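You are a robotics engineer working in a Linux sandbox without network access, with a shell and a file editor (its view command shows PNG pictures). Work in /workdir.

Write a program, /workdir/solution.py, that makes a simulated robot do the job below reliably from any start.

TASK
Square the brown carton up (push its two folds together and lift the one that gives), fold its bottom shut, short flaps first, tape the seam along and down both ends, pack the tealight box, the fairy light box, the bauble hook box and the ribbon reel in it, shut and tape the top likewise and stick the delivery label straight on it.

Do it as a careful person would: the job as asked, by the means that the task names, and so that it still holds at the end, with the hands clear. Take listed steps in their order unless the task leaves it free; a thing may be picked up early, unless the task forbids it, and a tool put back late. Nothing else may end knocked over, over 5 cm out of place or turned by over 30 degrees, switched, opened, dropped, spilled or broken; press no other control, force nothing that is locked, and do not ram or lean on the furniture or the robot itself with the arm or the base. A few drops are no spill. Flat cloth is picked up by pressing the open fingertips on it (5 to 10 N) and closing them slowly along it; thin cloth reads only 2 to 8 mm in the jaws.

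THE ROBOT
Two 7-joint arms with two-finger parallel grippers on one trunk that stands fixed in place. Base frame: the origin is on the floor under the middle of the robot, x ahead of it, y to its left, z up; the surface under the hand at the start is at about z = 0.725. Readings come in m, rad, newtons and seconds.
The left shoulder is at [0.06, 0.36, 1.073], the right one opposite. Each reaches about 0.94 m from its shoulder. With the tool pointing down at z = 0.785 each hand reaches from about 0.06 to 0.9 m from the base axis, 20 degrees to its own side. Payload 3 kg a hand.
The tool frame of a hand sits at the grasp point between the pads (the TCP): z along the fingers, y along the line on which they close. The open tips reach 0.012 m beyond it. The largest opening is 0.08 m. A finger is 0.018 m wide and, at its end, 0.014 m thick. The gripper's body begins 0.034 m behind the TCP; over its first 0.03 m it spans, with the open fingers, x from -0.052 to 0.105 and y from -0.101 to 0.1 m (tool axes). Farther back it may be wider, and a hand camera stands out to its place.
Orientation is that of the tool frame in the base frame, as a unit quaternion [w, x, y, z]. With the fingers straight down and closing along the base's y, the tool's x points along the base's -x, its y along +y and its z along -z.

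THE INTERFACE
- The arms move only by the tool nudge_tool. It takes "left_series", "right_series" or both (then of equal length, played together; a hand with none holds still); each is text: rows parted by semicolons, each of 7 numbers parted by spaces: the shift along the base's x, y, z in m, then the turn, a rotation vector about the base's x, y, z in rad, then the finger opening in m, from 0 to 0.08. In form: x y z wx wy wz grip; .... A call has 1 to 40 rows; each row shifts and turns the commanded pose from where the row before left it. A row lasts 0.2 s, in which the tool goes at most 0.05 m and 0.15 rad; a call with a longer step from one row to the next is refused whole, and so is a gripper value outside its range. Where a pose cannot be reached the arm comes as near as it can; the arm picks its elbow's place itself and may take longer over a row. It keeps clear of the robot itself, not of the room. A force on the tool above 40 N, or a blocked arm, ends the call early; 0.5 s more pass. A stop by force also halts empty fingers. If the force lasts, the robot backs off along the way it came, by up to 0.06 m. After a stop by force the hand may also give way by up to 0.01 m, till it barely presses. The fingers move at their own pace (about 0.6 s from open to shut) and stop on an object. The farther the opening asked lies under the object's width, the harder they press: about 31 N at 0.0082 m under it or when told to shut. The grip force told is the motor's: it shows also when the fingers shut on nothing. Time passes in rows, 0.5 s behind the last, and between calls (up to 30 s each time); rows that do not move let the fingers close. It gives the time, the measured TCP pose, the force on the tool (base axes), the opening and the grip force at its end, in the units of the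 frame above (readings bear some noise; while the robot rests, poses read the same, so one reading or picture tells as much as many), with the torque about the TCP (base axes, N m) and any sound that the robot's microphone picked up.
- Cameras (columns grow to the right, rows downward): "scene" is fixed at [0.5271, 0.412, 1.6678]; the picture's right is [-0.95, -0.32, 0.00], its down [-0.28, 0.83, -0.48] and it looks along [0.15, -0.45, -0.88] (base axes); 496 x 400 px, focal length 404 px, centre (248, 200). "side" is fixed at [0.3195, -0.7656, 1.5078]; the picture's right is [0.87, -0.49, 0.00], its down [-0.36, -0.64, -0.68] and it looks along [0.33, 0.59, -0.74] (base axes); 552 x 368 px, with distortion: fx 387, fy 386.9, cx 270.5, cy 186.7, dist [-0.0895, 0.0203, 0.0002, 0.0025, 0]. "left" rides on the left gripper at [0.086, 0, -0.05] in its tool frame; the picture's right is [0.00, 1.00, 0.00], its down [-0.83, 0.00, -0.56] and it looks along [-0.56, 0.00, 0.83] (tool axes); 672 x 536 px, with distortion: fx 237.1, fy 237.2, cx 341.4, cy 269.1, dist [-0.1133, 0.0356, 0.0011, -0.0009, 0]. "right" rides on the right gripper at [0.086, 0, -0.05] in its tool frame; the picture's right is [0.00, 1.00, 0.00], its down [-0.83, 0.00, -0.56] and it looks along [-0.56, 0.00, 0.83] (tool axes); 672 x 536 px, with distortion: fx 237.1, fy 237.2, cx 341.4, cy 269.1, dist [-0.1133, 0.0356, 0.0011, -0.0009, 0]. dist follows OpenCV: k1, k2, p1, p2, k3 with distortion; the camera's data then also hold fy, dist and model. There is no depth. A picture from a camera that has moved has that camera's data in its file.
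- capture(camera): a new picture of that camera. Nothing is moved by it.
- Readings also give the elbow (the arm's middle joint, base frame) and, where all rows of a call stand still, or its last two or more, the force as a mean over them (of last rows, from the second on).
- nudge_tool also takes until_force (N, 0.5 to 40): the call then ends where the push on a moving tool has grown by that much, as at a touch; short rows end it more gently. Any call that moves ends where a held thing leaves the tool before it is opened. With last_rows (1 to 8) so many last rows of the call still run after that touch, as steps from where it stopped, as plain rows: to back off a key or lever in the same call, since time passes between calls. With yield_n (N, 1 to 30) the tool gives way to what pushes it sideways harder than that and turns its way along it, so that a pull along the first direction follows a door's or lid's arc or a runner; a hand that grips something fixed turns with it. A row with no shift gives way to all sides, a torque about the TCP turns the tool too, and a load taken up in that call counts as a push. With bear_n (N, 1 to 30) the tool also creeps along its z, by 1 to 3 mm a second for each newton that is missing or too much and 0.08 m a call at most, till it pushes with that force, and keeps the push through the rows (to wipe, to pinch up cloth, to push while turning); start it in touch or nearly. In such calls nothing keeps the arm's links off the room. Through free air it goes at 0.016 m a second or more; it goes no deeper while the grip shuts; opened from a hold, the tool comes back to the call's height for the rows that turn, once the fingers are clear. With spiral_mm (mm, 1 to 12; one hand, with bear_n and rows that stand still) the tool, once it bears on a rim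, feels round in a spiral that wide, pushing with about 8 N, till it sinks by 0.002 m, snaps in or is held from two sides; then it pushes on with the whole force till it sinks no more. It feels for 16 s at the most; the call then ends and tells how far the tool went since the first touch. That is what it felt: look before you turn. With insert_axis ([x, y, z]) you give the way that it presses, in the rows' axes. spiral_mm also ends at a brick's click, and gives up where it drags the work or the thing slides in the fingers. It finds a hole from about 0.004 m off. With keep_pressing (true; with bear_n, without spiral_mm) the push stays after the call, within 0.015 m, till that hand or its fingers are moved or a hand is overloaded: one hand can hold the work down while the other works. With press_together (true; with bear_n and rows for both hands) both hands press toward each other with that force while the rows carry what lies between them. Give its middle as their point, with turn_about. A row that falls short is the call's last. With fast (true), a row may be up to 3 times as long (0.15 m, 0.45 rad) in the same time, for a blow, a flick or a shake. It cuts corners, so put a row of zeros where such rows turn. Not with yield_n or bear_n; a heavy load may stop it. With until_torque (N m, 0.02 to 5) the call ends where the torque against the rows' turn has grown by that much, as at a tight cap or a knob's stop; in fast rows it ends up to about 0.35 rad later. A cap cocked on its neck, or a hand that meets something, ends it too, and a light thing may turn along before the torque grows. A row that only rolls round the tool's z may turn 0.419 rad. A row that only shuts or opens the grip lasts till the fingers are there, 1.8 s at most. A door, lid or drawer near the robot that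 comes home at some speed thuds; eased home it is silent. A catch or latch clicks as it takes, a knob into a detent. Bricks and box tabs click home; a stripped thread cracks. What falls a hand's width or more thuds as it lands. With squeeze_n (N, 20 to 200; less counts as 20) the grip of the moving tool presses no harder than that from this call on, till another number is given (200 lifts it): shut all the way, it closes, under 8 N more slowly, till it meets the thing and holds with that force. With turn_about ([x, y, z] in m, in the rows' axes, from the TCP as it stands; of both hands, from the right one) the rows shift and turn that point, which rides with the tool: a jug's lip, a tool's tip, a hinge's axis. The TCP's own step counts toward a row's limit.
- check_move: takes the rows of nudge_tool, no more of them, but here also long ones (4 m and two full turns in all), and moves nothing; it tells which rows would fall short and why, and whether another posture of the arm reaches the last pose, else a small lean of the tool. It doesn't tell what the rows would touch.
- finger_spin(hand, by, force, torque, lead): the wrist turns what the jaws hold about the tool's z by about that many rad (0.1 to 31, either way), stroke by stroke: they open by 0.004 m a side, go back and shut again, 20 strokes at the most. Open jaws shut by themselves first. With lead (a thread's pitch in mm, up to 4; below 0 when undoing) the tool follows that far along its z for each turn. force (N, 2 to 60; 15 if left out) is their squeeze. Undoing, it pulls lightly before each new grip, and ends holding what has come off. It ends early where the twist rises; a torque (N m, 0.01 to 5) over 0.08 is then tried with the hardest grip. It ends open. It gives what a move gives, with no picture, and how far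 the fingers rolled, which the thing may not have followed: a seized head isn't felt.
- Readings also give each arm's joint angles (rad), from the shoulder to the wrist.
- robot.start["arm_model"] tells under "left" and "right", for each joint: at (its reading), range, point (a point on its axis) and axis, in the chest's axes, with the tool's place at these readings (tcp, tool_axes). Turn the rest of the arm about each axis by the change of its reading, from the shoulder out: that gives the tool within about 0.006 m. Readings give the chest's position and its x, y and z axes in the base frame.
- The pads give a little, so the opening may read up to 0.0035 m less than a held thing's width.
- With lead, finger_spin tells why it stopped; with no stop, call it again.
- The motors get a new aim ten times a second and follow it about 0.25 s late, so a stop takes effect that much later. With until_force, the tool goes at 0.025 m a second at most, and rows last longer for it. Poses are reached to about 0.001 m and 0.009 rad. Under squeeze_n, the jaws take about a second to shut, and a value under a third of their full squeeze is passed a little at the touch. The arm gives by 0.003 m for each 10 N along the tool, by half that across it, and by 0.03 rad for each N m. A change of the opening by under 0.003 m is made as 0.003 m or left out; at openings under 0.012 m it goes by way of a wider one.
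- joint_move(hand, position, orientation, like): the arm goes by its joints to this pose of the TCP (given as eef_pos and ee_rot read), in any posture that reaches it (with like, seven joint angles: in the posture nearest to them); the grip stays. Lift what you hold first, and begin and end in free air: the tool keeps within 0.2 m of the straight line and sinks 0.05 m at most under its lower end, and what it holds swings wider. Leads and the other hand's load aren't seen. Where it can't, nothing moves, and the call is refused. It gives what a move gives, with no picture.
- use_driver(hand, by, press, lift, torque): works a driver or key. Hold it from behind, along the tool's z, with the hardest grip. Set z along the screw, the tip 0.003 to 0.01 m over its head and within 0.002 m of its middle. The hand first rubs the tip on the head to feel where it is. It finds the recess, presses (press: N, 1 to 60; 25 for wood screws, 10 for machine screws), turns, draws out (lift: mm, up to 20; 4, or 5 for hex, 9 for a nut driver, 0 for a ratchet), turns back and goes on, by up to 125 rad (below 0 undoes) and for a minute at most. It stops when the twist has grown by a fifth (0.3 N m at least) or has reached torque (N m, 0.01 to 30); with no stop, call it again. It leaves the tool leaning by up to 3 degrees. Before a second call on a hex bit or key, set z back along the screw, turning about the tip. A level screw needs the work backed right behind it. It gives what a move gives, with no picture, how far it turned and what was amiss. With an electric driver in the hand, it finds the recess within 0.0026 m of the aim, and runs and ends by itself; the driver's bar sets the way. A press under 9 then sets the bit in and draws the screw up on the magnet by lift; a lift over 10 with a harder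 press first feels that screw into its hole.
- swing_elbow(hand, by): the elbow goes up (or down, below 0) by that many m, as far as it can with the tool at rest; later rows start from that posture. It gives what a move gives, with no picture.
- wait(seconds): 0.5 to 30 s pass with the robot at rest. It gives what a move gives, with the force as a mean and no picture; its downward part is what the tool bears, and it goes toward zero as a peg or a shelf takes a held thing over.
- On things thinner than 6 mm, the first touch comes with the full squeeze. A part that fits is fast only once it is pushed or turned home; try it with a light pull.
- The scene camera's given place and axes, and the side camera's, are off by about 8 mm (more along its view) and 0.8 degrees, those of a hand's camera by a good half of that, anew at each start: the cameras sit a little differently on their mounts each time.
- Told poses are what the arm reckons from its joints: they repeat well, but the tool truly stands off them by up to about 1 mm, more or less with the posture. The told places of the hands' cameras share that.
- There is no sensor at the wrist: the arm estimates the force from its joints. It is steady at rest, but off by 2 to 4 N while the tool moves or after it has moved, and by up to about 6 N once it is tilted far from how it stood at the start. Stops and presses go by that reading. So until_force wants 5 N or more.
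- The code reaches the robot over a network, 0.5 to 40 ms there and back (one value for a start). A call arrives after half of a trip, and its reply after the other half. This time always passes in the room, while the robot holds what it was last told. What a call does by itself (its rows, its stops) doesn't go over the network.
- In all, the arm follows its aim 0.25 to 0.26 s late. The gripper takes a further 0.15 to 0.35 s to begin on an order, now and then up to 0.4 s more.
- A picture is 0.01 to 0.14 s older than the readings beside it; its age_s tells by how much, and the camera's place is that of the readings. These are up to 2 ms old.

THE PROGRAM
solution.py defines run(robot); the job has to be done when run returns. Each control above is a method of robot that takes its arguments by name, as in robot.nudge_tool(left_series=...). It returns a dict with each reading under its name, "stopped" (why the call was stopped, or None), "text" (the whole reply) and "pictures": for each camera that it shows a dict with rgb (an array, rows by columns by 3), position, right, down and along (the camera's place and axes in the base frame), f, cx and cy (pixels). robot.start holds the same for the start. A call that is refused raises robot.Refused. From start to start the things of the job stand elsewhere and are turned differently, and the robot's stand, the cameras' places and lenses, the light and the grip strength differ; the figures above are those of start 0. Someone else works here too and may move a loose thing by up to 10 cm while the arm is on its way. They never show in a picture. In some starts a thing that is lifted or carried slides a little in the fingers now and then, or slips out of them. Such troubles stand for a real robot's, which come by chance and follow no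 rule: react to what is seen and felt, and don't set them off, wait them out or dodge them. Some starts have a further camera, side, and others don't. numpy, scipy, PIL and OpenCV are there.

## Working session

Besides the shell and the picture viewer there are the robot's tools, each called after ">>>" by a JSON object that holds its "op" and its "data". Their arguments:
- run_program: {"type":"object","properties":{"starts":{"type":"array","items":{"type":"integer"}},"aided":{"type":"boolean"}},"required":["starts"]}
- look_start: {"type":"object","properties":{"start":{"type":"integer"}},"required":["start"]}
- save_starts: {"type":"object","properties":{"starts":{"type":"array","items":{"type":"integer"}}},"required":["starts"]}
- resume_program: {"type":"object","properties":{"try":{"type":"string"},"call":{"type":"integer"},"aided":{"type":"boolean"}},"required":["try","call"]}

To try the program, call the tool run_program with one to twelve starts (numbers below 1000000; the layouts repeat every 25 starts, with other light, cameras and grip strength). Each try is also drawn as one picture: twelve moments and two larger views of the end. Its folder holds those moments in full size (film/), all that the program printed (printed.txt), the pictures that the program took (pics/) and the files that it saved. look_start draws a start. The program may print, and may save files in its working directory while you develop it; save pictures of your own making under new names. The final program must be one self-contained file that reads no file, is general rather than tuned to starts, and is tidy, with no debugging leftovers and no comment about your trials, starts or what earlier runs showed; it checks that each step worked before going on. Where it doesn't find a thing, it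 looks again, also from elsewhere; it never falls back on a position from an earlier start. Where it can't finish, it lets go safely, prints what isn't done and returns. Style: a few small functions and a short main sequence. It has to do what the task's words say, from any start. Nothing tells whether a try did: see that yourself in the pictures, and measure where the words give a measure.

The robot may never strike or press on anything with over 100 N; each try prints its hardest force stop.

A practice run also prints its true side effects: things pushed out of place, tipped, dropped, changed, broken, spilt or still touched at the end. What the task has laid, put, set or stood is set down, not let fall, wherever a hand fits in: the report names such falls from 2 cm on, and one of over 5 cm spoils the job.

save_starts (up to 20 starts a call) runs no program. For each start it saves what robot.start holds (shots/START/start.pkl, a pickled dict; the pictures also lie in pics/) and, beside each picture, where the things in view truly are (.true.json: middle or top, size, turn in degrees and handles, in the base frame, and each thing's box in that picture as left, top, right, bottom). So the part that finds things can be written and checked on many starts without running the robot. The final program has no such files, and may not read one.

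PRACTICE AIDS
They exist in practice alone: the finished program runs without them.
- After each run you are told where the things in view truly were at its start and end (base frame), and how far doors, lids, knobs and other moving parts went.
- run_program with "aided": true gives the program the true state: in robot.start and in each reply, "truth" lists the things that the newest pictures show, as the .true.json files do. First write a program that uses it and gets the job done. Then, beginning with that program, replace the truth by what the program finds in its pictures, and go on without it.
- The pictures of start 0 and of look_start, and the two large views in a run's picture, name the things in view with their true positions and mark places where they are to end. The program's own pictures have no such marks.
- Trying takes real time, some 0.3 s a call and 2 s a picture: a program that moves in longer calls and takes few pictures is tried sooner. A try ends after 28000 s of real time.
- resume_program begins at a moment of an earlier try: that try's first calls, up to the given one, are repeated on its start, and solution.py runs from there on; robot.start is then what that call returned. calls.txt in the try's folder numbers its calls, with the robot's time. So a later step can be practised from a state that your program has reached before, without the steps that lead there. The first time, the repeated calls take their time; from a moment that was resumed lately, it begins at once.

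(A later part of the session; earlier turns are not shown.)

```bash
cd /workdir; cat src/1_core.py src/5_main.py src/6_dev.py; cat dgun.py mk.sh
```

```text
"""Square a flat carton up, tape its bottom, pack four goods in it, tape its top and label it.

Lengths are in metres and angles in degrees. A spot is (x, y, yaw) on the table; the steps give their
poses in the frame of the spot at which the hand cameras have just seen the thing.
"""
import itertools
from collections import namedtuple
from contextlib import suppress

import cv2
import numpy as np
from scipy.spatial.transform import Rotation

X, Y, Z = np.eye(3)
DOWN = np.diag([-1.0, 1.0, -1.0])
SIDE = {'left': 1, 'right': -1}
TABLE = 0.725
TIP = 0.012                      # fingertips beyond the grasp point
FINGER = 0.009                   # half the width of a finger
SHOULDER = np.array([0.06, 0.36, 1.073])
WORK = np.array([0.646, -0.14, -7.0])    # where both hands reach all round the carton
EASY_POSTURE = [0, 0, 0, 2.1, 0, 1, 0]

Pose = namedtuple('Pose', 'p R grip')


class Trouble(Exception):
    """A move or a step did not go as planned."""


def require(condition, complaint):
    if not condition:
        raise Trouble(complaint)


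# ---------------------------------------------------------------- geometry

def vec(*values):
    return np.array(values, float)


def sin(angle):
    return np.sin(np.radians(angle))


def cos(angle):
    return np.cos(np.radians(angle))


def rot(axis, angle):
    return cv2.Rodrigues(np.radians(angle) * np.asarray(axis, float))[0]


def wrap(angle, period=360):
    return (angle + period / 2) % period - period / 2


def aim(yaw, lean=0, toward=0):
    """Fingers down and turned by yaw, the wrist leaning toward the given compass direction."""
    return rot(rot(Z, toward) @ Y, lean) @ rot(Z, yaw) @ DOWN


def tip(point, R, grip=None):
    """The pose that has its fingertips at the point."""
    return Pose(np.asarray(point, float) - TIP * R[:, 2], R, grip)


def shifted(pose, by, grip=None):
    return Pose(pose.p + by, pose.R, pose.grip if grip is None else grip)


def at(spot, points):
    """Points given in the frame of a spot, in the base frame."""
    return np.asarray(points) @ rot(Z, spot[2]).T + vec(spot[0], spot[1], 0)


def seen_from(spot, points):
    """Points given in the base frame, in the frame of a spot."""
    return (np.asarray(points) - vec(spot[0], spot[1], 0)) @ rot(Z, spot[2])


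def placed(spot, pose):
    return Pose(at(spot, pose.p), rot(Z, spot[2]) @ pose.R, pose.grip)


def apart(spot, other):
    """How far two spots differ, a turn counting as its arc at 0.1 m."""
    return np.hypot(*(spot[:2] - other[:2])) + 0.1 * abs(np.radians(wrap(spot[2] - other[2])))


def swing_and_twist(hand, R):
    """Split an orientation into a lean from straight down and a roll within the wrist's range."""
    axis = np.cross(-Z, R[:, 2])
    lean = np.degrees(np.arctan2(np.linalg.norm(axis), -R[2, 2]))
    swing = axis * lean / max(np.linalg.norm(axis), 1e-9)
    rest = rot(swing, -1) @ R @ DOWN
    middle = SIDE[hand] * (-60 + 0.75 * lean)
    return np.r_[swing, middle + wrap(np.degrees(np.arctan2(rest[1, 0], rest[0, 0])) - middle)]


def between(hand, start, end, count):
    """Evenly spaced poses from start to end that never roll the wrist past its stop."""
    first, last = swing_and_twist(hand, start.R), swing_and_twist(hand, end.R)
    for share in np.linspace(0, 1, count + 1)[1:]:
        turn = first + share * (last - first)
        yield Pose(start.p + share * (end.p - start.p), rot(turn[:3], 1) @ aim(turn[3]), end.grip)


# ---------------------------------------------------------------- moving

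class Arms:
    """Plays lists of poses on one arm or on both together."""

    def __init__(self, robot):
        self.robot = robot
        self.readings = robot.start
        self.held = {}           # for a hand: what it holds, and its pose in that thing's frame
        self.lost = set()        # what has slipped from a hand
        self.heard = '' #D
        self.goal = {hand: self.pose(hand)._replace(grip=0.08) for hand in SIDE}

    def pose(self, hand):
        w, x, y, z = self.readings[hand + '_ee_rot']
        return Pose(np.array(self.readings[hand + '_eef_pos']), Rotation.from_quat([x, y, z, w]).as_matrix(), None)

    def force(self, hand):
        return np.array(self.readings[hand + '_ft_force'])

    def width(self, hand):
        return self.readings[hand + '_width']

    def hears(self, sound):
        return any(line.startswith('heard') and sound in line for line in self.readings['text'].split('\n'))

    def note(self, reply):
        self.readings = reply
        self.heard += ' '.join(line for line in reply['text'].split('\n') if 'heard' in line) #D

    def wait(self, seconds):
        self.note(self.robot.wait(seconds=seconds))

    def paths(self, ways, step, turn):
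        """Cut the ways into rows of the same number, from the present goals on; a hand that holds a thing stays shut."""
        paths = {hand: [self.goal[hand]] for hand in ways}
        for ends in itertools.zip_longest(*ways.values()):
            legs, count = {}, 1
            for hand, end in zip(ways, ends):
                start = paths[hand][-1]
                end = end or start
                if end.grip is None or hand in self.held:
                    end = end._replace(grip=start.grip)
                change = swing_and_twist(hand, end.R) - swing_and_twist(hand, start.R)
                angle = np.linalg.norm(change[:3]) + abs(change[3])
                count = max(count, np.linalg.norm(end.p - start.p) / step, angle / turn)
                legs[hand] = (start, end)
            for hand, leg in legs.items():
                paths[hand] += between(hand, *leg, int(np.ceil(count - 1e-6)))
        return paths

    @staticmethod
    def series(paths):
        def row(a, b):
            turn = Rotation.from_matrix(b.R @ a.R.T).as_rotvec()
            return ' '.join(f'{value:.6f}' for value in (*(b.p.round(4) - a.p.round(4)), *turn, np.clip(b.grip, 0, 0.08)))
        return {hand + '_series': '; '.join(map(row, path, path[1:])) for hand, path in paths.items()}

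    def move(self, spot=(0, 0, 0), left=(), right=(), step=0.045, turn=8, **options):
        """Follow the poses, given in the frame of the spot. Returns whether a touch ended the move."""
        ways = {hand: [placed(spot, pose) for pose in way] for hand, way in zip(SIDE, (left, right)) if way}
        paths = self.paths(ways, step, turn)
        for first in range(0, len(next(iter(paths.values()))) - 1, 40):
            part = {hand: path[first:first + 41] for hand, path in paths.items()}
            self.note(self.robot.nudge_tool(**self.series(part), **options))
            reply = self.readings
            fault = reply['stopped'] or next((l for l in reply['text'].split('\n') if 'out of reach' in l), None)
            for hand, path in part.items():
                strayed = fault or 'bear_n' in options
                self.goal[hand] = self.pose(hand)._replace(grip=path[-1].grip) if strayed else path[-1]
            require(self.still_holds('left the tool' in (fault or '')), 'a thing has slipped from the hand')
            if fault and 'until_force' in options and 'as much as was asked' in fault:
                return True
            require(not fault, fault)
        return False

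    def shift(self, hand, by, grip=None, **options):
        return self.move(**{hand: [shifted(self.goal[hand], by, grip)]}, **options)

    def hold(self, hand, name, grasp, squeeze):
        self.shift(hand, 0 * Z, 0, squeeze_n=squeeze)
        self.held[hand] = (name, grasp)

    def let_go(self, hand, opening):
        self.held.pop(hand, None)
        self.shift(hand, 0 * Z, opening)

    def still_holds(self, slipped=False):
        """Forget what is no longer between the fingers; returns whether all is."""
        empty = [hand for hand, (name, _) in self.held.items() if slipped or name != 'label' and self.width(hand) < 0.012]
        self.lost.update(self.held.pop(hand)[0] for hand in empty)
        return not empty

    def route(self, hand, end, height):
        """Up to the height, across, and down to the end."""
        start = self.goal[hand]
        return [shifted(start, max(0, height - start.p[2]) * Z), shifted(end, max(0, height - end.p[2]) * Z), end]

    def travel(self, spot=(0, 0, 0), height=1.06, turn=8, **ends):
        self.move(turn=turn, **{hand: self.route(hand, placed(spot, end), height) for hand, end in ends.items()})
        self.settle(*ends)

    def settle(self, *hands):
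        """Take over the measured pose of hands in free air, so that the rows' small errors do not add up."""
        for hand in hands:
            self.goal[hand] = self.pose(hand)._replace(grip=self.goal[hand].grip)

    def tangled(self, hand, limit=1.6):
        """Whether the shoulder has flipped into its mirrored posture, in which the elbow gets in the way."""
        angles = self.readings[hand + '_joint angles']
        return max(abs(angles[0]), abs(angles[2]), abs(angles[4])) > limit

    def untangle(self, hand, pose):
        """Go by the joints to the pose, in the plain posture."""
        x, y, z, w = Rotation.from_matrix(pose.R).as_quat()
        self.note(self.robot.joint_move(hand=hand, position=list(map(float, pose.p)), like=EASY_POSTURE,
                                        orientation=list(map(float, (w, x, y, z)))))
        self.settle(hand)

    def reaches(self, hand, way):
        paths = self.paths({hand: way}, step=0.25, turn=30)
        return 'every row is in reach' in self.robot.check_move(**self.series(paths))['text']


# ---------------------------------------------------------------- the job

TRIES = 10
JOB = [('find the things', survey),
       ('square the carton up', square_up),
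       ('stand it bottom up', stand, BOTTOM_UP),
       ('fold the bottom shut', shut_flaps),
       ('tape the bottom', tape),
       ('put the tape gun down', tidy_up),
       ('stand the carton upright', stand, UPRIGHT),
       ('open the top', open_flaps),
       *[(f'pack the {name}', pack, name) for name in GOODS],
       ('fold the top shut', shut_flaps),
       ('tape the top', tape),
       ('stick the label on', stick_label),
       ('put the tape gun back', tidy_up)]


def back_off(arms, hand):
    """Take the hand off whatever it touches and raise it; with the wrist flipped over, it can only rise leaning back."""
    pose, angles = arms.goal[hand], arms.readings[hand + '_joint angles']
    if hand not in arms.held:
        arms.let_go(hand, max(pose.grip, 0.01))
        if abs(angles[4]) > 2.5 and angles[5] < 0:
            arms.move(**{hand: [Pose(vec(*pose.p[:2], 1.06), aim(swing_and_twist(hand, pose.R)[3], 55, 180), None)]})
        else:
            arms.shift(hand, -0.04 * pose.R[:, 2], step=0.02)
    arms.shift(hand, max(0, 1.06 - arms.goal[hand].p[2]) * Z, step=0.03)


def withdraw(bench):
    """Back the hands off, put down a good or the gun that they still hold, and park them."""
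    arms = bench.arms
    arms.wait(1)
    arms.settle(*SIDE)
    arms.still_holds()
    for hand in SIDE:
        if arms.goal[hand].p[2] < 1.06:
            with suppress(Trouble):
                back_off(arms, hand)
    for hand, (name, grasp) in list(arms.held.items()):
        park(bench, *SIDE.keys() - {hand})
        if name in GOODS:
            set_down(bench, hand, bench.spot[name])
        elif name == 'tape gun':
            (put_gun_back if grasp is GUN_GRASP else lay_gun)(bench)
    park(bench, *SIDE)


def attempt(bench, step, *arguments):
    """Do a step, starting it afresh from a new survey after any trouble. Returns whether it got done."""
    for count in range(TRIES):
        try:
            if count:
                withdraw(bench)
                survey(bench)
            for hand in SIDE:
                if bench.arms.tangled(hand):
                    park(bench, hand)
            step(bench, *arguments)
            return True
        except (Trouble, ValueError, bench.robot.Refused) as trouble:
            print(f'Trouble: {trouble}')
            print('  ', [f'{t.name}:{t.lineno}' for t in __import__('traceback').extract_tb(trouble.__traceback__)], bench.arms.readings['time']) #D
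    return False


def run(robot):
    bench = Bench(robot)
    for index, (title, step, *arguments) in enumerate(JOB):
        if not attempt(bench, step, *arguments):
            with suppress(Trouble, robot.Refused):
                withdraw(bench)
            print('Not done:', '; '.join(title for title, *_ in JOB[index:]))
            return
        print('Done:', title)




import base64, pickle, traceback, builtins
RESUME = None
STOP = None
class Counting:
    def __init__(s, robot): s.robot, s.n, s.start, s.Refused, s.bench, s.k = robot, 0, robot.start, robot.Refused, None, 0
    def __getattr__(s, k):
        def f(**a):
            s.n += 1; r = getattr(s.robot, k)(**a)
            if k == 'capture':
                b = s.bench; s.k += 1; tag = '_'.join([f.name for f in traceback.extract_stack() if f.filename == __file__ and f.name not in ('f', 'view', 'look', 'run', 'attempt', '<listcomp>')][-2:])
                pickle.dump({'pics': {a['camera']: dict(r['pictures'][a['camera']])}, 'truth': {t['name']: t for t in r.get('truth') or []}, 'tag': tag, 'call': s.n, 'state': state(b),
                             'readings': {k: v for k, v in b.arms.readings.items() if k.startswith(('left_', 'right_'))}}, open(f'look{s.k:03d}_{tag}.pkl', 'wb'))
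            return r
        return f

def off(arms):
    m, g = arms.pose('right'), arms.goal['right']
    return (1000 * (m.p - g.p)).round(1), (1000 * (m.p + m.R @ NOSE - g.p - g.R @ NOSE)).round(1)

def state(b):
    d = {n: v for n, v in b.__dict__.items() if n not in ('robot', 'arms')}
    d['lie'] = dict(b.lie); d['lost'] = set(b.arms.lost); d['held'] = {h: (n, tuple(g)) for h, (n, g) in b.arms.held.items()}; return d

def print(*a):
    line = ' '.join(map(str, a))
    with open('log.txt', 'a') as f: f.write(line + '\n')
    if line.startswith(('Trouble', 'Not done')): builtins.print(line[:110])

def run(robot):
    np.set_printoptions(suppress=True, linewidth=200)
    robot = Counting(robot); first = 0
    if RESUME and 'left_eef_pos' not in robot.start: robot.start = robot.wait(seconds=0.5)
    bench = robot.bench = Bench(robot)
    if RESUME:
        sts = [pickle.loads(base64.b64decode(r)) for r in RESUME]
        st = min(sts, key=lambda st: sum(np.linalg.norm(st['goal'][h][0] - robot.start[h + '_eef_pos']) for h in SIDE) + abs(st['time'] - robot.start['time']))
        bench.arms.held = {h: (n, Pose(*g)) for h, (n, g) in st.pop('held').items()}; first = st.pop('index'); robot.n += st.pop('calls'); st.pop('time')
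        bench.arms.lost = st.pop('lost', set())
        if not isinstance(st['lie'], dict): st['lie'] = {**bench.lie, 'tape gun': st['lie']}
        bench.arms.goal = {h: Pose(*g) for h, g in st.pop('goal').items()}; bench.__dict__.update(st); bench.arms.settle(*SIDE)
        if bench.home is None: bench.home = bench.spot.get('tape gun')
    for k, (title, f, *a) in list(enumerate(JOB))[first:STOP]:
        pickle.dump(dict(state(bench), index=k, calls=robot.n, time=bench.arms.readings['time'], goal={h: tuple(g) for h, g in bench.arms.goal.items()}), open(f'stage{k:02d}.pkl', 'wb'))
        print(f'== {k} {title} call {robot.n} t={bench.arms.readings["time"]}')
        if not attempt(bench, f, *a):
            with suppress(Trouble, robot.Refused): withdraw(bench)
            print('Not done', title); return
    print(f'== end call {robot.n} t={bench.arms.readings["time"]}')
"""dry test of the recoveries: dgun.py layout stance thing,lie,x,y,yaw ... (thing = first letters)"""
import sys,time,numpy as np
import dry; from dry import m
np.set_printoptions(suppress=True,precision=3,linewidth=200)
n=int(sys.argv[1]); stance=int(sys.argv[2]); V=m.vec; G='tape gun'
def exp(b):
    m.square_up(b)
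    b.stance=stance; m.survey=lambda b:None; start=dict(b.spot)
    dg,tg,sc=m.drag,m.tip_gun_over,m.slide_carton
    def drag(b,name,touch,goal):
        print('  drag',name,touch.hand,m.swing_and_twist(touch.hand,m.placed(b.spot[name],touch.pose).R).round(),b.spot[name],goal); dg(b,name,touch,goal); b.spot[name]=V(*goal[:2],b.spot[name][2])
        if b.lie[name]>3 and goal[0]<0.8: b.lie[name]=2
    def tipo(b):
        r=tg(b); s=b.spot[G]
        if r:
            d=b.arms.goal['right'].p-V(*s[:2],0); d[2]=0; d/=np.linalg.norm(d); up=d@m.rot(m.Z,s[2])@m.LIES[b.lie[G]][0]@m.Z<0
            b.spot[G]=s+0.085*d; b.lie[G]=0 if up else 1; print('  tip',b.lie[G],b.spot[G])
        return r
    lg=m.lay_gun
    def lay(b): print('  lay',b.lie[G],m.swing_and_twist('right',b.arms.goal['right'].R).round()); lg(b)
    def slide(b,g): print('  slide',g); sc(b,g)
    pl=m.plough
    def plough(b,name):
        r=pl(b,name); print('  plough',r)
        if r: b.spot[name]=b.spot[name].copy(); b.spot[name][1]=max(b.spot[name][1],0.115)
        return r
    m.plough=plough
    m.drag,m.tip_gun_over,m.lay_gun,m.slide_carton=drag,tipo,lay,slide
    for a in sys.argv[3:]:
        k,*c=a.split(','); c=V(*map(float,c)); name=[x for x in m.COLOURS if x.startswith(k)][0]; dry.W[0]=0.022
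        b.spot=dict(start); b.spot['carton']=m.WORK.copy(); b.lie=dict.fromkeys(b.lie,0); b.lie[name],b.spot[name]=int(c[0]),c[1:]; t=time.time(); print('CASE',a)
        b.form=V(0,89,89,50,50) if name==G else m.SPLAYED
        if stance==4: [b.spot.pop(k) for k in list(m.GOODS)[:list(m.GOODS).index(name) if name!=G else 4]]
        try: m.tidy_up(b) if name==G else m.put_in(b,name)
        except m.Trouble as e: print('  TROUBLE',e)
        print('  s',round(time.time()-t))
m.JOB[1:]=[('x',exp)]
dry.go(n,True)
#!/bin/bash
# mk.sh final | dev [run:stage,run:stage...|- [stop]]
cd /workdir
if [ "$1" = final ]; then cat src/[1-5]_*.py | grep -v '#D$' | python3 -c "import sys; print(sys.stdin.read().rstrip())" > solution.py; else cat src/[1-6]_*.py > solution.py; fi
python3 - "$@" <<'P'
import sys,base64,pickle,glob
a=sys.argv[1:]; s=open('/workdir/solution.py').read()
if len(a)>1 and a[1]!='-':
    L=[]
    for item in a[1].split(','):
        r,k=item.split(':'); r=r.replace('_','_start')
        f=glob.glob(f'/workdir/runs/{r}{"" if "_" in r else "*"}/stage{int(k):02d}.pkl')[0]; b=open(f,'rb').read(); L.append(base64.b64encode(b)); print('resume',f.split('/')[-2],'call',pickle.loads(b)['calls'])
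    s=s.replace('RESUME = None','RESUME = '+repr(L))
if len(a)>2: s=s.replace('STOP = None','STOP = '+a[2])
open('/workdir/solution.py','w').write(s)
P
python3 -m py_compile solution.py && wc -l solution.py
```

```bash
cd /workdir; cat src/2_shapes.py; sed -n 930,1013p src/4_steps.py; ls runs | tail -15
```

```text
# ---------------------------------------------------------------- shapes
# A shape is a list of prisms, and a prism is an array of its two end polygons.

CARD = 0.0035
LENGTH, WIDTH, HEIGHT, FLAP = 0.22, 0.15, 0.102, 0.0755     # from crease to crease
STEP = 0.004                     # the short flaps' creases lie this much nearer to the middle
FOLD = (LENGTH + WIDTH) / 2      # from the middle of the flat carton to either fold
GOODS = {'tealight box': (0.118, 0.042, 0.036), 'fairy light box': (0.085, 0.05, 0.04),
         'bauble hook box': (0.065, 0.045, 0.025), 'ribbon reel': (0.056, 0.056, 0.03)}
LABEL = (0.114, 0.076)
FEEDER = TABLE + 0.075
HANDLE = vec(-0.0774, -0.0254, TABLE + 0.029)                # where the tape gun is gripped, from its roll's middle
ROLLER = vec(0.1044, -0.0596, TABLE + 0.029)
ROLLER_RADIUS = 0.012

# The tape gun lies hub up, but may fall on any side, or stay on edge with its tail propped up.
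# For each lie its turn and the height of its roll's middle.
HUB_UP, HUB_DOWN, ON_ROLL, ON_ROLLER = range(4)
LIES = [(np.eye(3), 0.029), (rot(X, 180), 0.029), (rot(Y, -20.7) @ rot(X, -90), 0.0528), (rot(Y, -6.9) @ rot(X, 90), 0.0587),
        *[(rot(Y, pitch) @ rot(X, lean - 90), 0.056) for pitch, lean in ((-4, 0), (12, 0), (28, 0), (28, 24), (28, -24))]]

# The squared carton turns about its cross axis by quarters; each stance has its own middle height.
FLAT, ON_END, BOTTOM_UP, ON_OTHER_END, UPRIGHT = range(5)
MIDDLE = TABLE + vec(CARD, LENGTH / 2 + CARD, HEIGHT / 2 + FLAP, LENGTH / 2 + CARD, (HEIGHT + CARD) / 2)
OUTWARD = (-X, X, Y, -Y)         # near, far, left and right wall
SHORT, LONG = slice(1, 3), slice(3, 5)    # the flaps in a form
SPLAYED = vec(0, -46, -46, -55, -55)

# The hand as boxes in the tool frame: body, cable block, camera, camera stalk and wrist.
HAND = [((-0.02, -0.102, -0.06), (0.02, 0.102, -0.034)), ((-0.031, -0.102, -0.125), (0.031, 0.102, -0.06)),
        ((-0.052, -0.015, -0.08), (0, 0.015, -0.045)), ((0.068, -0.013, -0.075), (0.105, 0.013, -0.04)),
        ((0, -0.013, -0.085), (0.105, 0.013, -0.06)), ((-0.055, -0.055, -0.3), (0.055, 0.055, -0.1))]


def slab(corner, a, b, c):
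    ring = corner + np.array([0 * a, a, a + b, b])
    return np.array([ring, ring + c])


def block(x, y, z):
    """A box between the given limits."""
    return slab(vec(x[0], y[0], z[0]), (x[1] - x[0]) * X, (y[1] - y[0]) * Y, (z[1] - z[0]) * Z)


def drum(x, y, radius, z):
    angles = np.arange(0, 360, 18)
    return np.array([np.c_[x + radius * cos(angles), y + radius * sin(angles), 0 * angles + level] for level in z])


def flat_shape():
    long, short = HEIGHT / 2 + FLAP, HEIGHT / 2 + FLAP - STEP
    return [block((-long, long), (FOLD - LENGTH, FOLD), (TABLE, TABLE + CARD)),
            block((-long, long), (-FOLD, LENGTH - FOLD), (TABLE + 0.009, TABLE + 0.0125)),
            block((-short, short), (-FOLD, FOLD), (TABLE + 0.003, TABLE + 0.0085))]


def carton_shape(stance, form):
    """The squared carton. Its form is its shear and the angles of the flaps at the end that is (or will next be) up."""
    shear, lower = form[0], 90 if stance >= ON_OTHER_END else 0
    shape = []
    for out, upper in zip(OUTWARD, form[1:]):
        is_long = abs(out[1])
        along = np.cross(Z, out) * (LENGTH if is_long else WIDTH)
        corner = out * (WIDTH if is_long else LENGTH) / 2 - along / 2
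        half = HEIGHT / 2 - (0 if is_long else STEP)
        shape.append(slab(corner - half * Z, along, 2 * half * Z, CARD * out))
        for up, angle in ((Z, upper), (-Z, lower)):
            flap, face = up * cos(angle) - out * sin(angle), out * cos(angle) + up * sin(angle)
            shape.append(slab(corner + half * up + CARD / 2 * (out - face), along, FLAP * flap, CARD * face))
    skew = np.array([[cos(shear), 0, 0], [sin(shear), 1, 0], [0, 0, 1]])
    if stance in (BOTTOM_UP, UPRIGHT):
        return [prism @ skew + MIDDLE[stance] * Z for prism in shape]
    return [prism @ (rot(Y, -90) @ skew).T + (TABLE + CARD + LENGTH / 2 * cos(shear)) * Z for prism in shape]


def good_size(name, lie):
    """A box that has fallen over lies on its side, and the reel upside down."""
    length, width, height = GOODS[name]
    return (length, height, width) if lie and length != width else GOODS[name]


def good_shape(length, width, height):
    if length == width:
        return [drum(0, 0, width / 2, (TABLE, TABLE + height))]
    return [block((-length / 2, length / 2), (-width / 2, width / 2), (TABLE, TABLE + height))]


def in_lie(lie, points):
    """Where points of the gun as it lies hub up are in another lie."""
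    turn, height = LIES[lie]
    return (points - HANDLE * Z) @ turn.T + (TABLE + height) * Z


def gun_shape(lie):
    """Its roll, its handle, its roller with the tape that runs there, and the rest of its nose."""
    tape = (TABLE + 0.005, TABLE + 0.053)
    parts = [drum(0, 0, 0.0528, tape), block((-0.1874, -0.0644), (-0.0364, -0.0144), (TABLE + 0.014, TABLE + 0.044)),
             np.array([[(-0.01, -0.052, z), (0.106, -0.072, z), (0.116, -0.06, z), (0.105, -0.048, z)] for z in tape]),
             block((0.07, 0.117), (-0.072, -0.018), (TABLE, TABLE + 0.058))]
    return [in_lie(lie, prism) for prism in parts]


def gun_plate(lie):
    """The outer face of the side plate on which the gun's parts are mounted."""
    corners = [(-0.075, -0.041), (-0.075, 0.014), (0.051, 0.014), (0.103, -0.061), (0.097, -0.069)]
    return in_lie(lie, np.array([[(x, y, TABLE + 0.001) for x, y in corners]]))


def label_shape():
    return [block((-LABEL[0] / 2, LABEL[0] / 2), (-LABEL[1] / 2, LABEL[1] / 2), (FEEDER - 0.0002, FEEDER))]


def feeder_shape():
    return [*label_shape(), block((-0.035, 0.085), (-0.06, 0.06), (TABLE, FEEDER + 0.002))]


def cloud(shape, spacing=0.012):
    """Points all over the shape's side faces and its two ends."""
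    points = []
    for prism in shape:
        axis = prism.mean(axis=1, keepdims=True).repeat(prism.shape[1], axis=1)
        for inner, outer in ((prism[0], prism[1]), (axis[0], prism[0]), (axis[1], prism[1])):
            for a, b, c, d in zip(inner, outer, np.roll(inner, 1, 0), np.roll(outer, 1, 0)):
                u = np.linspace(0, 1, 2 + int(np.linalg.norm(b - a) / spacing))[:, None, None]
                v = np.linspace(0, 1, 2 + int(np.linalg.norm(d - b) / spacing))[None, :, None]
                points.append(((a + u * (b - a)) * (1 - v) + (c + u * (d - c)) * v).reshape(-1, 3))
    return np.unique(np.concatenate(points).round(3), axis=0)


def bounds(shape):
    return [(prism.min(axis=(0, 1)), prism.max(axis=(0, 1))) for prism in shape]


def gap(points, boxes):
    """The least distance from the points to the boxes; negative where one is inside."""
    beyond = [np.maximum(low - points, points - high) for low, high in np.array(boxes)]
    return min((np.linalg.norm(np.maximum(d, 0), axis=1) + np.minimum(d.max(axis=1), 0)).min() for d in beyond)


def wrist(hand, pose):
    """The middle of the wrist, and the way from there to the shoulder."""
    middle = pose.p - 0.21 * pose.R[:, 2]
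    return middle, SHOULDER * (1, SIDE[hand], 1) - middle


def hand_gap(hand, pose, points):
    """How near the hand and the joint behind it come to the points or to the table."""
    middle, back = wrist(hand, pose)
    back -= (back @ pose.R[:, 2]) * pose.R[:, 2]
    joint = np.linalg.norm(points - middle - 0.088 * back / np.linalg.norm(back), axis=1).min() - 0.085
    outer = pose.grip / 2 + 0.014
    fingers = [((-FINGER, -outer, -0.01), (FINGER, outer, TIP)), ((-0.011, -outer - 0.012, -0.034), (0.011, outer + 0.012, -0.01))]
    lowest = pose.p[2] + (np.array(HAND) * pose.R[2]).min(axis=1).sum(axis=1).min()
    return min(gap((points - pose.p) @ pose.R, HAND + fingers), joint, lowest - TABLE - 0.004)


def hand_shape(pose, opening):
    """What the hand's body and fingers hide from a camera."""
    shape = [block(*zip(*box)) for box in HAND[:2]]
    for side in (1, -1):
        inner = side * opening / 2
        shape.append(block((-0.01, 0.01), (inner, inner + side * 0.016), (-0.012, TIP + 0.001)))
        shape.append(slab(vec(-0.012, inner, -0.006), 0.024 * X, side * 0.018 * Y, vec(0, side * 0.012, -0.034)))
    return [prism @ pose.R.T + pose.p for prism in shape]




def peel_label(bench):
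    """Pinch the end that juts out from the feeder and lift the label off."""
    arms = bench.arms
    end = vec(-LABEL[0] / 2, 0, FEEDER)
    spot = approach(bench, 'label', right=flat_hand(end + (-0.04, 0, 0.11), 55, 0.03))
    for slope in range(33, 58, 5):
        way = [flat_hand(end + offset, slope) for offset in ((-0.022, 0, 0), (0.012, 0, 0), (0.0205, 0, 0.0105), (-0.002, 0, 0.08))]
        if arms.reaches('right', [placed(spot, pose) for pose in way]):
            break
    print('   slope', slope, spot) #D
    arms.move(spot, right=way[:1])
    arms.move(spot, right=way[1:3], step=0.008)
    arms.hold('right', 'label', way[2], 200)
    arms.move(spot, right=way[3:], step=0.005)
    arms.move(spot, right=[flat_hand(end + (-0.03, 0, 0.16), 45)], step=0.02)
    left_behind = bench.sight('label', [bench.view('right')], spot, bench.form)
    if left_behind.quality > CLEAR and apart(left_behind.spot, spot) < 0.01:
        arms.let_go('right', 0.03)
        raise Trouble('the label has stayed on the feeder')


def lay_label(bench):
    """Lay the label down from its far end; the left hand pins that while the right lets go."""
    arms = bench.arms
    top, strip = rim(bench) + CARD / 2, LABEL[0] / 3
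    far = LABEL_PLACE + vec(LABEL[0] / 2, 0, top)

    def lay(share):
        slopes = vec(52 * (1 - share) ** 2, 46 * (1 - share), 35 + 15 * share)
        back = vec(strip, strip, 0.02) @ np.c_[-cos(slopes), 0 * slopes, sin(slopes)]
        return flat_hand(far + back, slopes[2])

    pin = tip(far + (-0.012, 0.022, 0.002), aim(90, 70, 90), 0)
    spot = approach(bench, 'carton', left=shifted(pin, vec(0, 0.12, 0.05)))
    arms.travel(spot, top + 0.15, right=flat_hand((0.1, -0.2, top + 0.14), 50))
    arms.move(spot, right=[shifted(lay(0), 0.06 * Z)])
    arms.move(spot, right=[lay(0)], step=0.02)
    bench.stowed.add('label')
    del arms.held['right']
    arms.move(spot, right=[lay(share) for share in np.linspace(0.125, 1, 8)], step=0.004)
    arms.move(spot, left=[shifted(pin, 0.025 * Z)], step=0.03)
    arms.move(spot, left=[pin], step=0.004)
    print('   pinned', arms.force('left')) #D
    arms.let_go('right', 0.008)
    arms.move(spot, right=[shifted(lay(1), vec(-0.03, 0, 0.018)), shifted(lay(1), vec(-0.07, 0, 0.065))], step=0.005)
    arms.move(spot, left=[shifted(pin, 0.03 * Z), shifted(pin, vec(0, 0.15, 0.08))])
    park(bench, *SIDE)


def label_on_top(bench):
    """The spot at which the label is seen on the carton's top."""
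    spot = inspect_carton(bench)
    views, top = [bench.view(hand) for hand in SIDE], (spot[0] - 0.11, spot[0] + 0.11, spot[1] - 0.08, spot[1] + 0.08)
    seen = bench.sight('label', views, vec(*at(spot, LABEL_PLACE)[:2], spot[2]), bench.form, top, rim(bench) + CARD / 2 - FEEDER)
    require(seen.quality > 0.85, 'the label is not seen on the carton')
    return seen.spot


def rub_label(bench, spot):
    arms, top = bench.arms, rim(bench) + CARD / 2
    dabs = [tip((x, 0, top), aim(0), 0.035) for x in np.linspace(LABEL[0] / 3, -LABEL[0] / 3, 3)]
    park(bench, 'left')
    arms.travel(spot, top + 0.1, right=shifted(dabs[0], 0.03 * Z))
    for dab in dabs:
        arms.move(spot, right=[shifted(dab, z * Z) for z in (0.03, 0.008)], step=0.02)
        arms.move(spot, right=[shifted(dab, -0.004 * Z)] * 2, step=0.004)
        print('   dab', arms.force('right')) #D
        arms.shift('right', 0.034 * Z)


def stick_label(bench):
    if 'label' not in bench.stowed:
        if 'right' not in bench.arms.held:
            peel_label(bench)
        lay_label(bench)
    rub_label(bench, label_on_top(bench))
    skew = wrap(label_on_top(bench)[2] - bench.spot['carton'][2], 90)
    print('   label skew', skew) #D
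    require(abs(skew) < 10, 'the label is not straight')
    park(bench, *SIDE)


074_start165
075_start164
075_start166
076_start177
076_start178
076_start179
076_start180
076_start181
076_start182
076_start183
076_start184
076_start185
076_start186
076_start187
076_start188
```

```bash
cd /workdir; grep -n -A40 "== 13" runs/076_start182/log.txt | cut -c1-260 | head -70; grep -h "gun back" runs/076*/log.txt | cut -c1-200
```

```text
132:== 13 tape the top call 286 t=598.0
133-   untangle right [-0.909, 0.202, 0.714, 1.892, -0.145, 1.105, -0.14]
134-   sight carton 1 1.5 [ 0.6392 -0.1376 -8.3539] [-0. 89. 89. 51. 50.]
135-   pressed [-2.   4.9 21. ]
136-   sight tape gun 1 1.81 [ 0.8109 -0.4272 -6.382 ] 
137-   sight tape gun 1 1.83 [ 0.8099 -0.4269 -6.5765] 
138-   at gun [-1.  -0.2  5.3] (array([ 0.2, -0.6,  0.6]), array([ 0.2, -0.3, -0.7]))
139-   gun 0.022 21.0 (array([ 0.1, -0.4, -0.2]), array([ 0.1, -0.4, -1.2]))
140-   roll [ 0.132 -0.047  4.     0.008] 0 26 [ 5.3  0.5 -4.1] 0.37 0.022 [ 1.1  0.  -0.2] [-0.34  0.94  0.6   1.33  0.92  1.    1.22] 
141-   roll [ 0.126 -0.046  3.     0.004] 4 6 [ 8.4 -0.6 -4.6] -0.39 0.0224 [ 6.3 -1.8 -0.5] [-0.35  0.92  0.6   1.37  0.93  1.    1.24] heard: rip
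142-   roll [ 0.126 -0.028  3.     0.004] 4 6 [ 5.7 -0.2 -5.2] -0.45 0.0224 [ 5.5 -2.3 -0.9] [-0.36  0.89  0.6   1.37  0.93  1.01  1.26] 
143-   roll [ 0.126 -0.028  3.     0.004] 5.3 2 [ 6.4 -0.2 -4.4] -0.5 0.0228 [ 6.2 -2.5 -0.5] [-0.35  0.89  0.6   1.36  0.93  1.03  1.28] heard: rip
144-   roll [ 0.126 -0.01   3.     0.004] 5.3 6 [ 6.5  0.3 -5.9] -0.46 0.0228 [ 5.7 -2.6 -1. ] [-0.36  0.87  0.6   1.36  0.93  1.04  1.31] heard: rip
145-   roll [ 0.074  0.008 -4.     0.004] 0 29 [4.6 0.4 8.1] 0.4 0.022 [0.9 0.  3.9] [-0.5   0.6   0.71  1.77  1.13  0.9   0.97] heard: rip
146-   steady [-6.   2.9 15.4]
147-   roll [-0.106  0.008 -6.     0.008] 0 25 [6.1 0.2 9.6] 0.27 0.022 [ 3.1 -1.   3.5] [-0.67  0.03  0.86  2.4   1.6   1.04  0.66] heard: rip, rip, rip, rip
148-   roll [ -0.128  -0.012 -62.      0.004] 0 19 [ 3.7  0.7 -3.3] 0.6 0.022 [-0.3  0.1 -1.1] [-0.6  -0.28  1.13  3.    2.51  1.34 -0.74] 
149-   roll [ -0.126  -0.013 -62.      0.004] -5 5 [ 0.1  0.5 -2.3] 1.1 0.0232 [-2.1  1.3 -3.3] [-0.65 -0.22  1.15  2.99  2.5   1.36 -0.86] heard: rip
150-   roll [ -0.126  -0.029 -62.      0.004] -5 5 [-0.4  0.8 -1.7] 1.0 0.0232 [-2.   0.8 -2.8] [-0.74 -0.05  1.18  2.96  2.44  1.31 -1.01] heard: rip
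151-   roll [ -0.126  -0.045 -62.      0.004] -5 5 [ 0.   1.9 -1.9] 1.0 0.0232 [-1.9  0.7 -3.5] [-0.79  0.18  1.14  2.92  2.37  1.22 -1.19] heard: rip
152-   roll [ -0.122  -0.044 -30.      0.001] 0 14 [ 2.2  1.6 -4.8] 0.45 0.0232 [ 1.  -1.4  0.1] [-0.78 -0.15  1.09  2.72  2.04  1.12 -0.03] heard: snap
153-   roll [ -0.158  -0.044 -30.      0.009] 0 6 [ 3.9  0.  -4.2] 0.45 0.0232 [ 1.7 -0.6  0.1] [-0.7  -0.32  1.08  2.83  2.14  1.22  0.02] 
154-Trouble: stopped in row 5 (right hand): the force on the tool passed its limit at 40 N (the readings are from after the stop); the commanded pose is now the measured one
155-   ['attempt:1855', 'tape:1326', 'run_tape:1295', 'put_gun_back:1234', 'move:182', 'require:33'] 672.5
156-Trouble: stopped in row 5 (right hand): the force on the tool passed its limit at 40 N (the readings are from after the stop); the commanded pose is now the measured one
157-   ['attempt:1850', 'withdraw:1841', 'put_gun_back:1234', 'move:182', 'require:33'] 689.5
158-Trouble: stopped in row 5 (right hand): the force on the tool passed its limit at 40 N (the readings are from after the stop); the commanded pose is now the measured one
159-   ['attempt:1850', 'withdraw:1841', 'put_gun_back:1234', 'move:182', 'require:33'] 701.5
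160-Trouble: stopped in row 5 (right hand): the force on the tool passed its limit at 40 N (the readings are from after the stop); the commanded pose is now the measured one
161-   ['attempt:1850', 'withdraw:1841', 'put_gun_back:1234', 'move:182', 'require:33'] 711.2
162-Trouble: stopped in row 5 (right hand): the force on the tool passed its limit at 40 N (the readings are from after the stop); the commanded pose is now the measured one
163-   ['attempt:1850', 'withdraw:1841', 'put_gun_back:1234', 'move:182', 'require:33'] 721.1
164-Trouble: stopped in row 5 (right hand): the force on the tool passed its limit at 40 N (the readings are from after the stop); the commanded pose is now the measured one
165-   ['attempt:1850', 'withdraw:1841', 'put_gun_back:1234', 'move:182', 'require:33'] 730.8
166-Trouble: stopped in row 5 (right hand): the force on the tool passed its limit at 40 N (the readings are from after the stop); the commanded pose is now the measured one
167-   ['attempt:1850', 'withdraw:1841', 'put_gun_back:1234', 'move:182', 'require:33'] 740.6
168-   untangle right [-2.162, -0.649, 1.684, 1.862, 0.679, 1.269, -0.677]
169-   sight carton 8 1.57 [ 0.6404 -0.1389 -8.5122] [-0. 90. 90. 90. 90.]
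170-   sight carton 8 0.65 [ 0.6512 -0.1396 -8.4967] [0. 0. 0. 0. 0.]
171-   sight carton 8 1.57 [ 0.6403 -0.1389 -8.5674] [-0. 90. 90. 90. 90.]
172-   sight tape gun 8 0.75 [   0.5426   -0.6068 -149.519 ] 
   gun back 0.0223 [-0.5  1.1 -2.1] (array([-0.3,  0.7, -0.8]), array([-0.5,  0.2, -1.3])) 
   gun back 0.0223 [-1.4 -0.5 -2.7] (array([ 0.5,  0.3, -0.5]), array([ 0.4,  0.1, -0.6])) 
== 15 put the tape gun back call 417 t=846.0
   gun back 0.022 [ 1.6  0.3 -0.6] (array([-0.2, -0.1,  0.5]), array([-0.2, -0.6,  0.4])) 
   gun back 0.022 [ 1.3  0.6 -2. ] (array([ 0.1, -0.4, -0.4]), array([ 0.1, -0.4, -0.6])) 
== 15 put the tape gun back call 458 t=900.9
   gun back 0.0219 [-0.9 -0.9 -4.3] (array([ 0.5,  0.3, -0.2]), array([ 0.5,  0.3, -0.5])) 
   gun back 0.0219 [-1.8  0.  -2.2] (array([ 0.4, -0.1,  0.7]), array([0.7, 0.9, 0.1])) 
== 15 put the tape gun back call 437 t=862.1
   gun back 0.0218 [-0.1 -1.9 -3.7] (array([-0.1,  0.2, -1. ]), array([-0.2, -0.9, -1.8])) 
   gun back 0.0218 [ 0.2 -2.1 -3.1] (array([ 0.9, -0. , -0.6]), array([ 0.8, -0.8,  0.5])) 
== 15 put the tape gun back call 411 t=842.3
   gun back 0.022 [ 0.2  0.1 -2.4] (array([ 0.7, -0.4, -0.3]), array([ 0.7, -0.5, -1.7])) 
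   gun back 0.022 [ 1.3  0.2 -3.1] (array([ 0.2, -0. ,  0.3]), array([0.4, 1.3, 0.8])) 
== 15 put the tape gun back call 436 t=875.3
   gun back 0.0228 [ 0.5  0.3 -1.5] (array([-1.1, -0.5, -0.8]), array([-0.8,  0.5, -0.5])) heard: snap
== 15 put the tape gun back call 433 t=879.4
   gun back 0.022 [-1.   0.1 -0.5] (array([ 0.5, -0.3,  0.7]), array([ 0.4, -0.7,  0.8])) 
   gun back 0.022 [-0.1  0.9 -4.7] (array([0.6, 0.2, 0.6]), array([ 0.5, -0.3,  1.3])) heard: snap
   gun back 0.022 [ 0.3  0.2 -3.1] (array([0.9, 0.1, 0.9]), array([ 0.9, -0.2,  1. ])) 
== 15 put the tape gun back call 427 t=846.3
   gun back 0.0227 [ 0.2 -1.2 -1.6] (array([ 0.6,  0.9, -0.3]), array([ 0.6,  1.4, -0.5])) heard: snap
   gun back 0.0232 [ 0.3 -1.7 -4.4] (array([ 0.5, -0.6, -0.6]), array([ 0.4, -1.6, -0.8])) heard: snap
== 15 put the tape gun back call 403 t=818.1
   gun back 0.0219 [-0.2  1.  -4.3] (array([ 0.9,  0.4, -0.5]), array([0.9, 0. , 0.2])) 
   gun back 0.0219 [-1.1  0.5 -4.7] (array([-0.4,  0. , -0.1]), array([-0.3,  0.9,  1.2])) 
== 15 put the tape gun back call 409 t=839.8
   gun back 0.0226 [-0.6 -0.8 -4.5] (array([0.3, 1.5, 0.5]), array([0.2, 0.8, 0.2])) heard: snap
   gun back 0.0232 [ 1.7 -1.4 -1.8] (array([ 0.1, -1. ,  0.5]), array([ 0.1, -1. ,  0.5])) heard: snap
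== 15 put the tape gun back call 438 t=873.1
   gun back 0.0218 [ 0.1  0.8 -4. ] (array([ 0.2, -0.7,  1.2]), array([ 0.2, -0.9,  1.3])) 
   gun back 0.0218 [ 1.   0.8 -1.7] (array([0.1, 0.4, 0.6]), array([0.2, 1.4, 0.7])) 
== 15 put the tape gun back call 441 t=857.8
```

```bash
cd /workdir; sed -n '/== 4/,$p' runs/076_start187/log.txt | cut -c1-220 | head -40; sed -n 1,100p src/4_steps.py
```

```text
== 4 tape the bottom call 117 t=274.7
   sight carton 1 1.64 [ 0.6444 -0.1382 -6.6706] [ 1. 89. 89. 49. 47.]
   pressed [-0.1  2.7 18.9]
   sight tape gun 1 1.74 [ 0.7661 -0.3963  9.4562] 
   sight tape gun 1 1.66 [ 0.7648 -0.3958  9.7562] 
   at gun [-0.2  0.1  3.3] (array([-0.7, -0.5,  1. ]), array([-0.7, -1.8,  0.2]))
   gun 0.0221 19.7 (array([-0.8, -0.3,  0.4]), array([-0.8, -0.8,  0.8]))
Trouble: a thing has slipped from the hand
   ['attempt:1855', 'tape:1326', 'run_tape:1279', 'roll:1266', 'move:179', 'require:33'] 301.3
   untangle right [-0.888, 0.195, 0.693, 1.902, -0.145, 1.089, -0.136]
   sight carton 8 1.53 [ 0.6397 -0.1385 -6.637 ] [ 0. 89. 89. 51. 49.]
   sight carton 8 0.98 [ 0.6985 -0.1449 -6.7413] [-0.  0.  0.  0.  0.]
   sight carton 8 1.08 [ 0.6284 -0.1171 -5.894 ] [11.  0.  0.  0.  0.]
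   sight carton 8 1.51 [ 0.6399 -0.1386 -6.5644] [ 0. 89. 89. 51. 49.]
   sight tape gun 8 0.52 [  1.0354  -0.2198 -74.8195] 
   sight tape gun 8 1.33 [  0.965   -0.2402 -85.2874] 
   sight tape gun 8 0.5 [  0.945   -0.254  130.8179] 
   sight tape gun 8 0.48 [   0.9514   -0.2081 -105.7596] 
   sight tape gun 8 0.44 [  0.9406  -0.2509 119.9629] 
   sight tape gun 8 0.48 [ 0.9138 -0.244  91.9615] 
   sight tape gun 8 0.32 [ 0.9115 -0.2423 74.8008] 
   sight tape gun 8 0.36 [ 0.9448 -0.2551 96.9162] 
   sight tape gun 8 0.43 [ 0.9232 -0.2403 68.9109] 
   sight tape gun 8 1.33 [  0.965   -0.2402 -85.2874] 
   sight label 8 1.86 [ 0.7516 -0.5898 -6.9282] 
   sight tealight box 8 1.79 [ 0.6113  0.2862 24.0482] 
   sight fairy light box 8 1.68 [  0.619    0.18   -12.2806] 
   sight ribbon reel 8 1.57 [ 0.7632  0.2673 -0.5   ] 
   sight bauble hook box 8 1.89 [ 0.7214  0.1787 -8.7373] 
   sight carton 2 1.45 [ 0.6406 -0.1381 -6.5868] [ 0. 89. 89. 50. 48.]
   slide [ 0.641 -0.138 -6.587] [ 0.66   0.04  -6.564] [ 1.  11.7  2.4] [-1.5 -8.3 -2.2]
   sight carton 2 1.54 [ 0.6598  0.0405 -6.8062] [ 0. 89. 89. 52. 51.]
   sight carton 8 1.64 [ 0.6607  0.0405 -6.7749] [ 0. 89. 89. 50. 49.]
   sight carton 8 0.55 [  0.678    0.0204 -67.7465] [-1.  0.  0.  0.  0.]
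   sight carton 8 0.75 [  0.6695   0.0459 -13.9791] [11.  0.  0.  0.  0.]
   sight carton 8 1.64 [ 0.6606  0.0406 -6.7718] [ 0. 89. 89. 50. 49.]
   sight tape gun 8 0.67 [   0.9674   -0.2355 -102.5079] 
   sight tape gun 8 1.38 [  0.9646  -0.2402 -84.9685] 
   sight tape gun 8 0.51 [  0.9439  -0.2545 129.3259] 
   sight tape gun 8 0.53 [   0.9487   -0.2076 -107.5494] 
# ---------------------------------------------------------------- looking round

# Places (x, y, z, yaw, lean) of the left hand, which the right hand mirrors; the second round is for what is still missing.
SURVEY = [[(0.56, 0.2, 1.08, 0, 0), (0.62, 0.12, 1.04, -70, 0), (0.56, 0.07, 1.02, 50, 10), (0.66, 0.09, 1.04, -150, 18)],
          [(0.68, 0.3, 1.06, -90, 0), (0.7, 0.1, 1.06, 0, 10), (0.5, 0.12, 1.06, 0, 0)]]


def both(pose_of, *args):
    """Mirrored ways for the two hands, from a function of the side and each of the values."""
    return {hand: [pose_of(s, *values) for values in zip(*args)] for hand, s in SIDE.items()}


def park(bench, *hands):
    """Bring the hands to their places beside the work, with the arms in the plain posture."""
    arms = bench.arms
    rest = {hand: Pose(vec(0.64, -0.04 + 0.46 * SIDE[hand], 1.06), DOWN, 0.08) for hand in hands}
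    try:
        arms.travel(**rest)
    except Trouble:
        if min(arms.goal[hand].p[2] for hand in hands) < 1.0:
            raise
    for hand in hands:
        if arms.tangled(hand, 0.8) or np.linalg.norm(arms.goal[hand].p - rest[hand].p) > 0.01:
            print('   untangle', hand, arms.readings[hand + '_joint angles']) #D
            arms.untangle(hand, rest[hand])


def form_in(stance):
    """The form of a carton that has just come into the stance."""
    return vec(13 * (stance == ON_END), 0, 0, 0, 0)


def find_stance(bench, views):
    """After a turn that went wrong, the carton may be a quarter further on or back."""
    options = []
    for stance, form in [(bench.stance, bench.form)] + [(s, form_in(s)) for s in (bench.stance + 1, bench.stance - 1)]:
        if FLAT <= stance <= UPRIGHT:
            bench.stance, bench.form = stance, form
            options.append((bench.sight('carton', views, None, form, SEARCH['carton'][2]).quality - 0.2 * bool(options), stance, form))
    _, bench.stance, bench.form = max(options, key=lambda option: option[0])


def survey(bench):
    """Look over the table from several places and find all that is on it."""
    missing = [name for name in COLOURS if name not in bench.stowed and name not in [held for held, _ in bench.arms.held.values()]]
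    views = []
    for places in SURVEY:
        for x, y, z, yaw, lean in places:
            bench.arms.move(**{hand: [Pose(vec(x, s * (y + 0.12) - 0.12, z), aim(s * yaw, lean, 180), 0.08)] for hand, s in SIDE.items()})
            views += [bench.view(hand) for hand in SIDE]
        if not bench.spot:
            bench.calibrate(views)
        elif 'carton' in missing:
            find_stance(bench, views)
        missing = [name for name in missing if not bench.find(name, views, SEARCH[name][2])]
        if not missing:
            break
    for name in missing:
        print(f'The {name} is not to be seen on the table.')
        if name != 'carton':
            bench.spot.pop(name, None)
    require('carton' not in missing, 'the carton is not found')
    if bench.home is None and 'tape gun' in bench.spot:
        spots = [bench.spot['tape gun'] + 0.035 * way for way in (0 * X, -X, Y, X)]
        bench.home = max(spots, key=lambda spot: min(room_at_gun(bench, spot), 0.005))


def approach(bench, name, height=1.06, **hover):
    """Bring the hands to poses near the thing and look, until it is seen to have stayed as it was."""
    require(name in bench.spot, f'the {name} is not found')
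    for _ in range(4):
        spot, form = bench.spot[name], bench.form
        bench.arms.travel(spot, height, **hover)
        moved = apart(spot, bench.look(name, *hover))
        require(abs(bench.form - form).max() < 25, 'the carton or a flap does not stand as it should')
        if moved < 0.012:
            return bench.spot[name]
        require(name not in GOODS, f'the {name} has been moved')
        height = 0
    raise Trouble(f'the {name} keeps moving')


def close_in(bench, name, hand, hover, near):
    """Look at the thing from above and again from close by, as it may be moved meanwhile."""
    spot = approach(bench, name, 0.98, **{hand: hover})
    bench.arms.move(spot, **{hand: [near]}, step=0.03)
    if not bench.stays(name, hand):
        spot = approach(bench, name, 0, **{hand: hover})
        bench.arms.move(spot, **{hand: [near]}, step=0.03)
    return spot


def inspect_carton(bench):
    """Look at the squared carton from both sides."""
    level = MIDDLE[bench.stance] + 0.23
    return approach(bench, 'carton', **{hand: tip((-0.02, 0.21 * s, level), aim(-90 * s, 12, 90 * s), 0.08)
                                        for hand, s in SIDE.items()})


# ---------------------------------------------------------------- squaring the carton
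```

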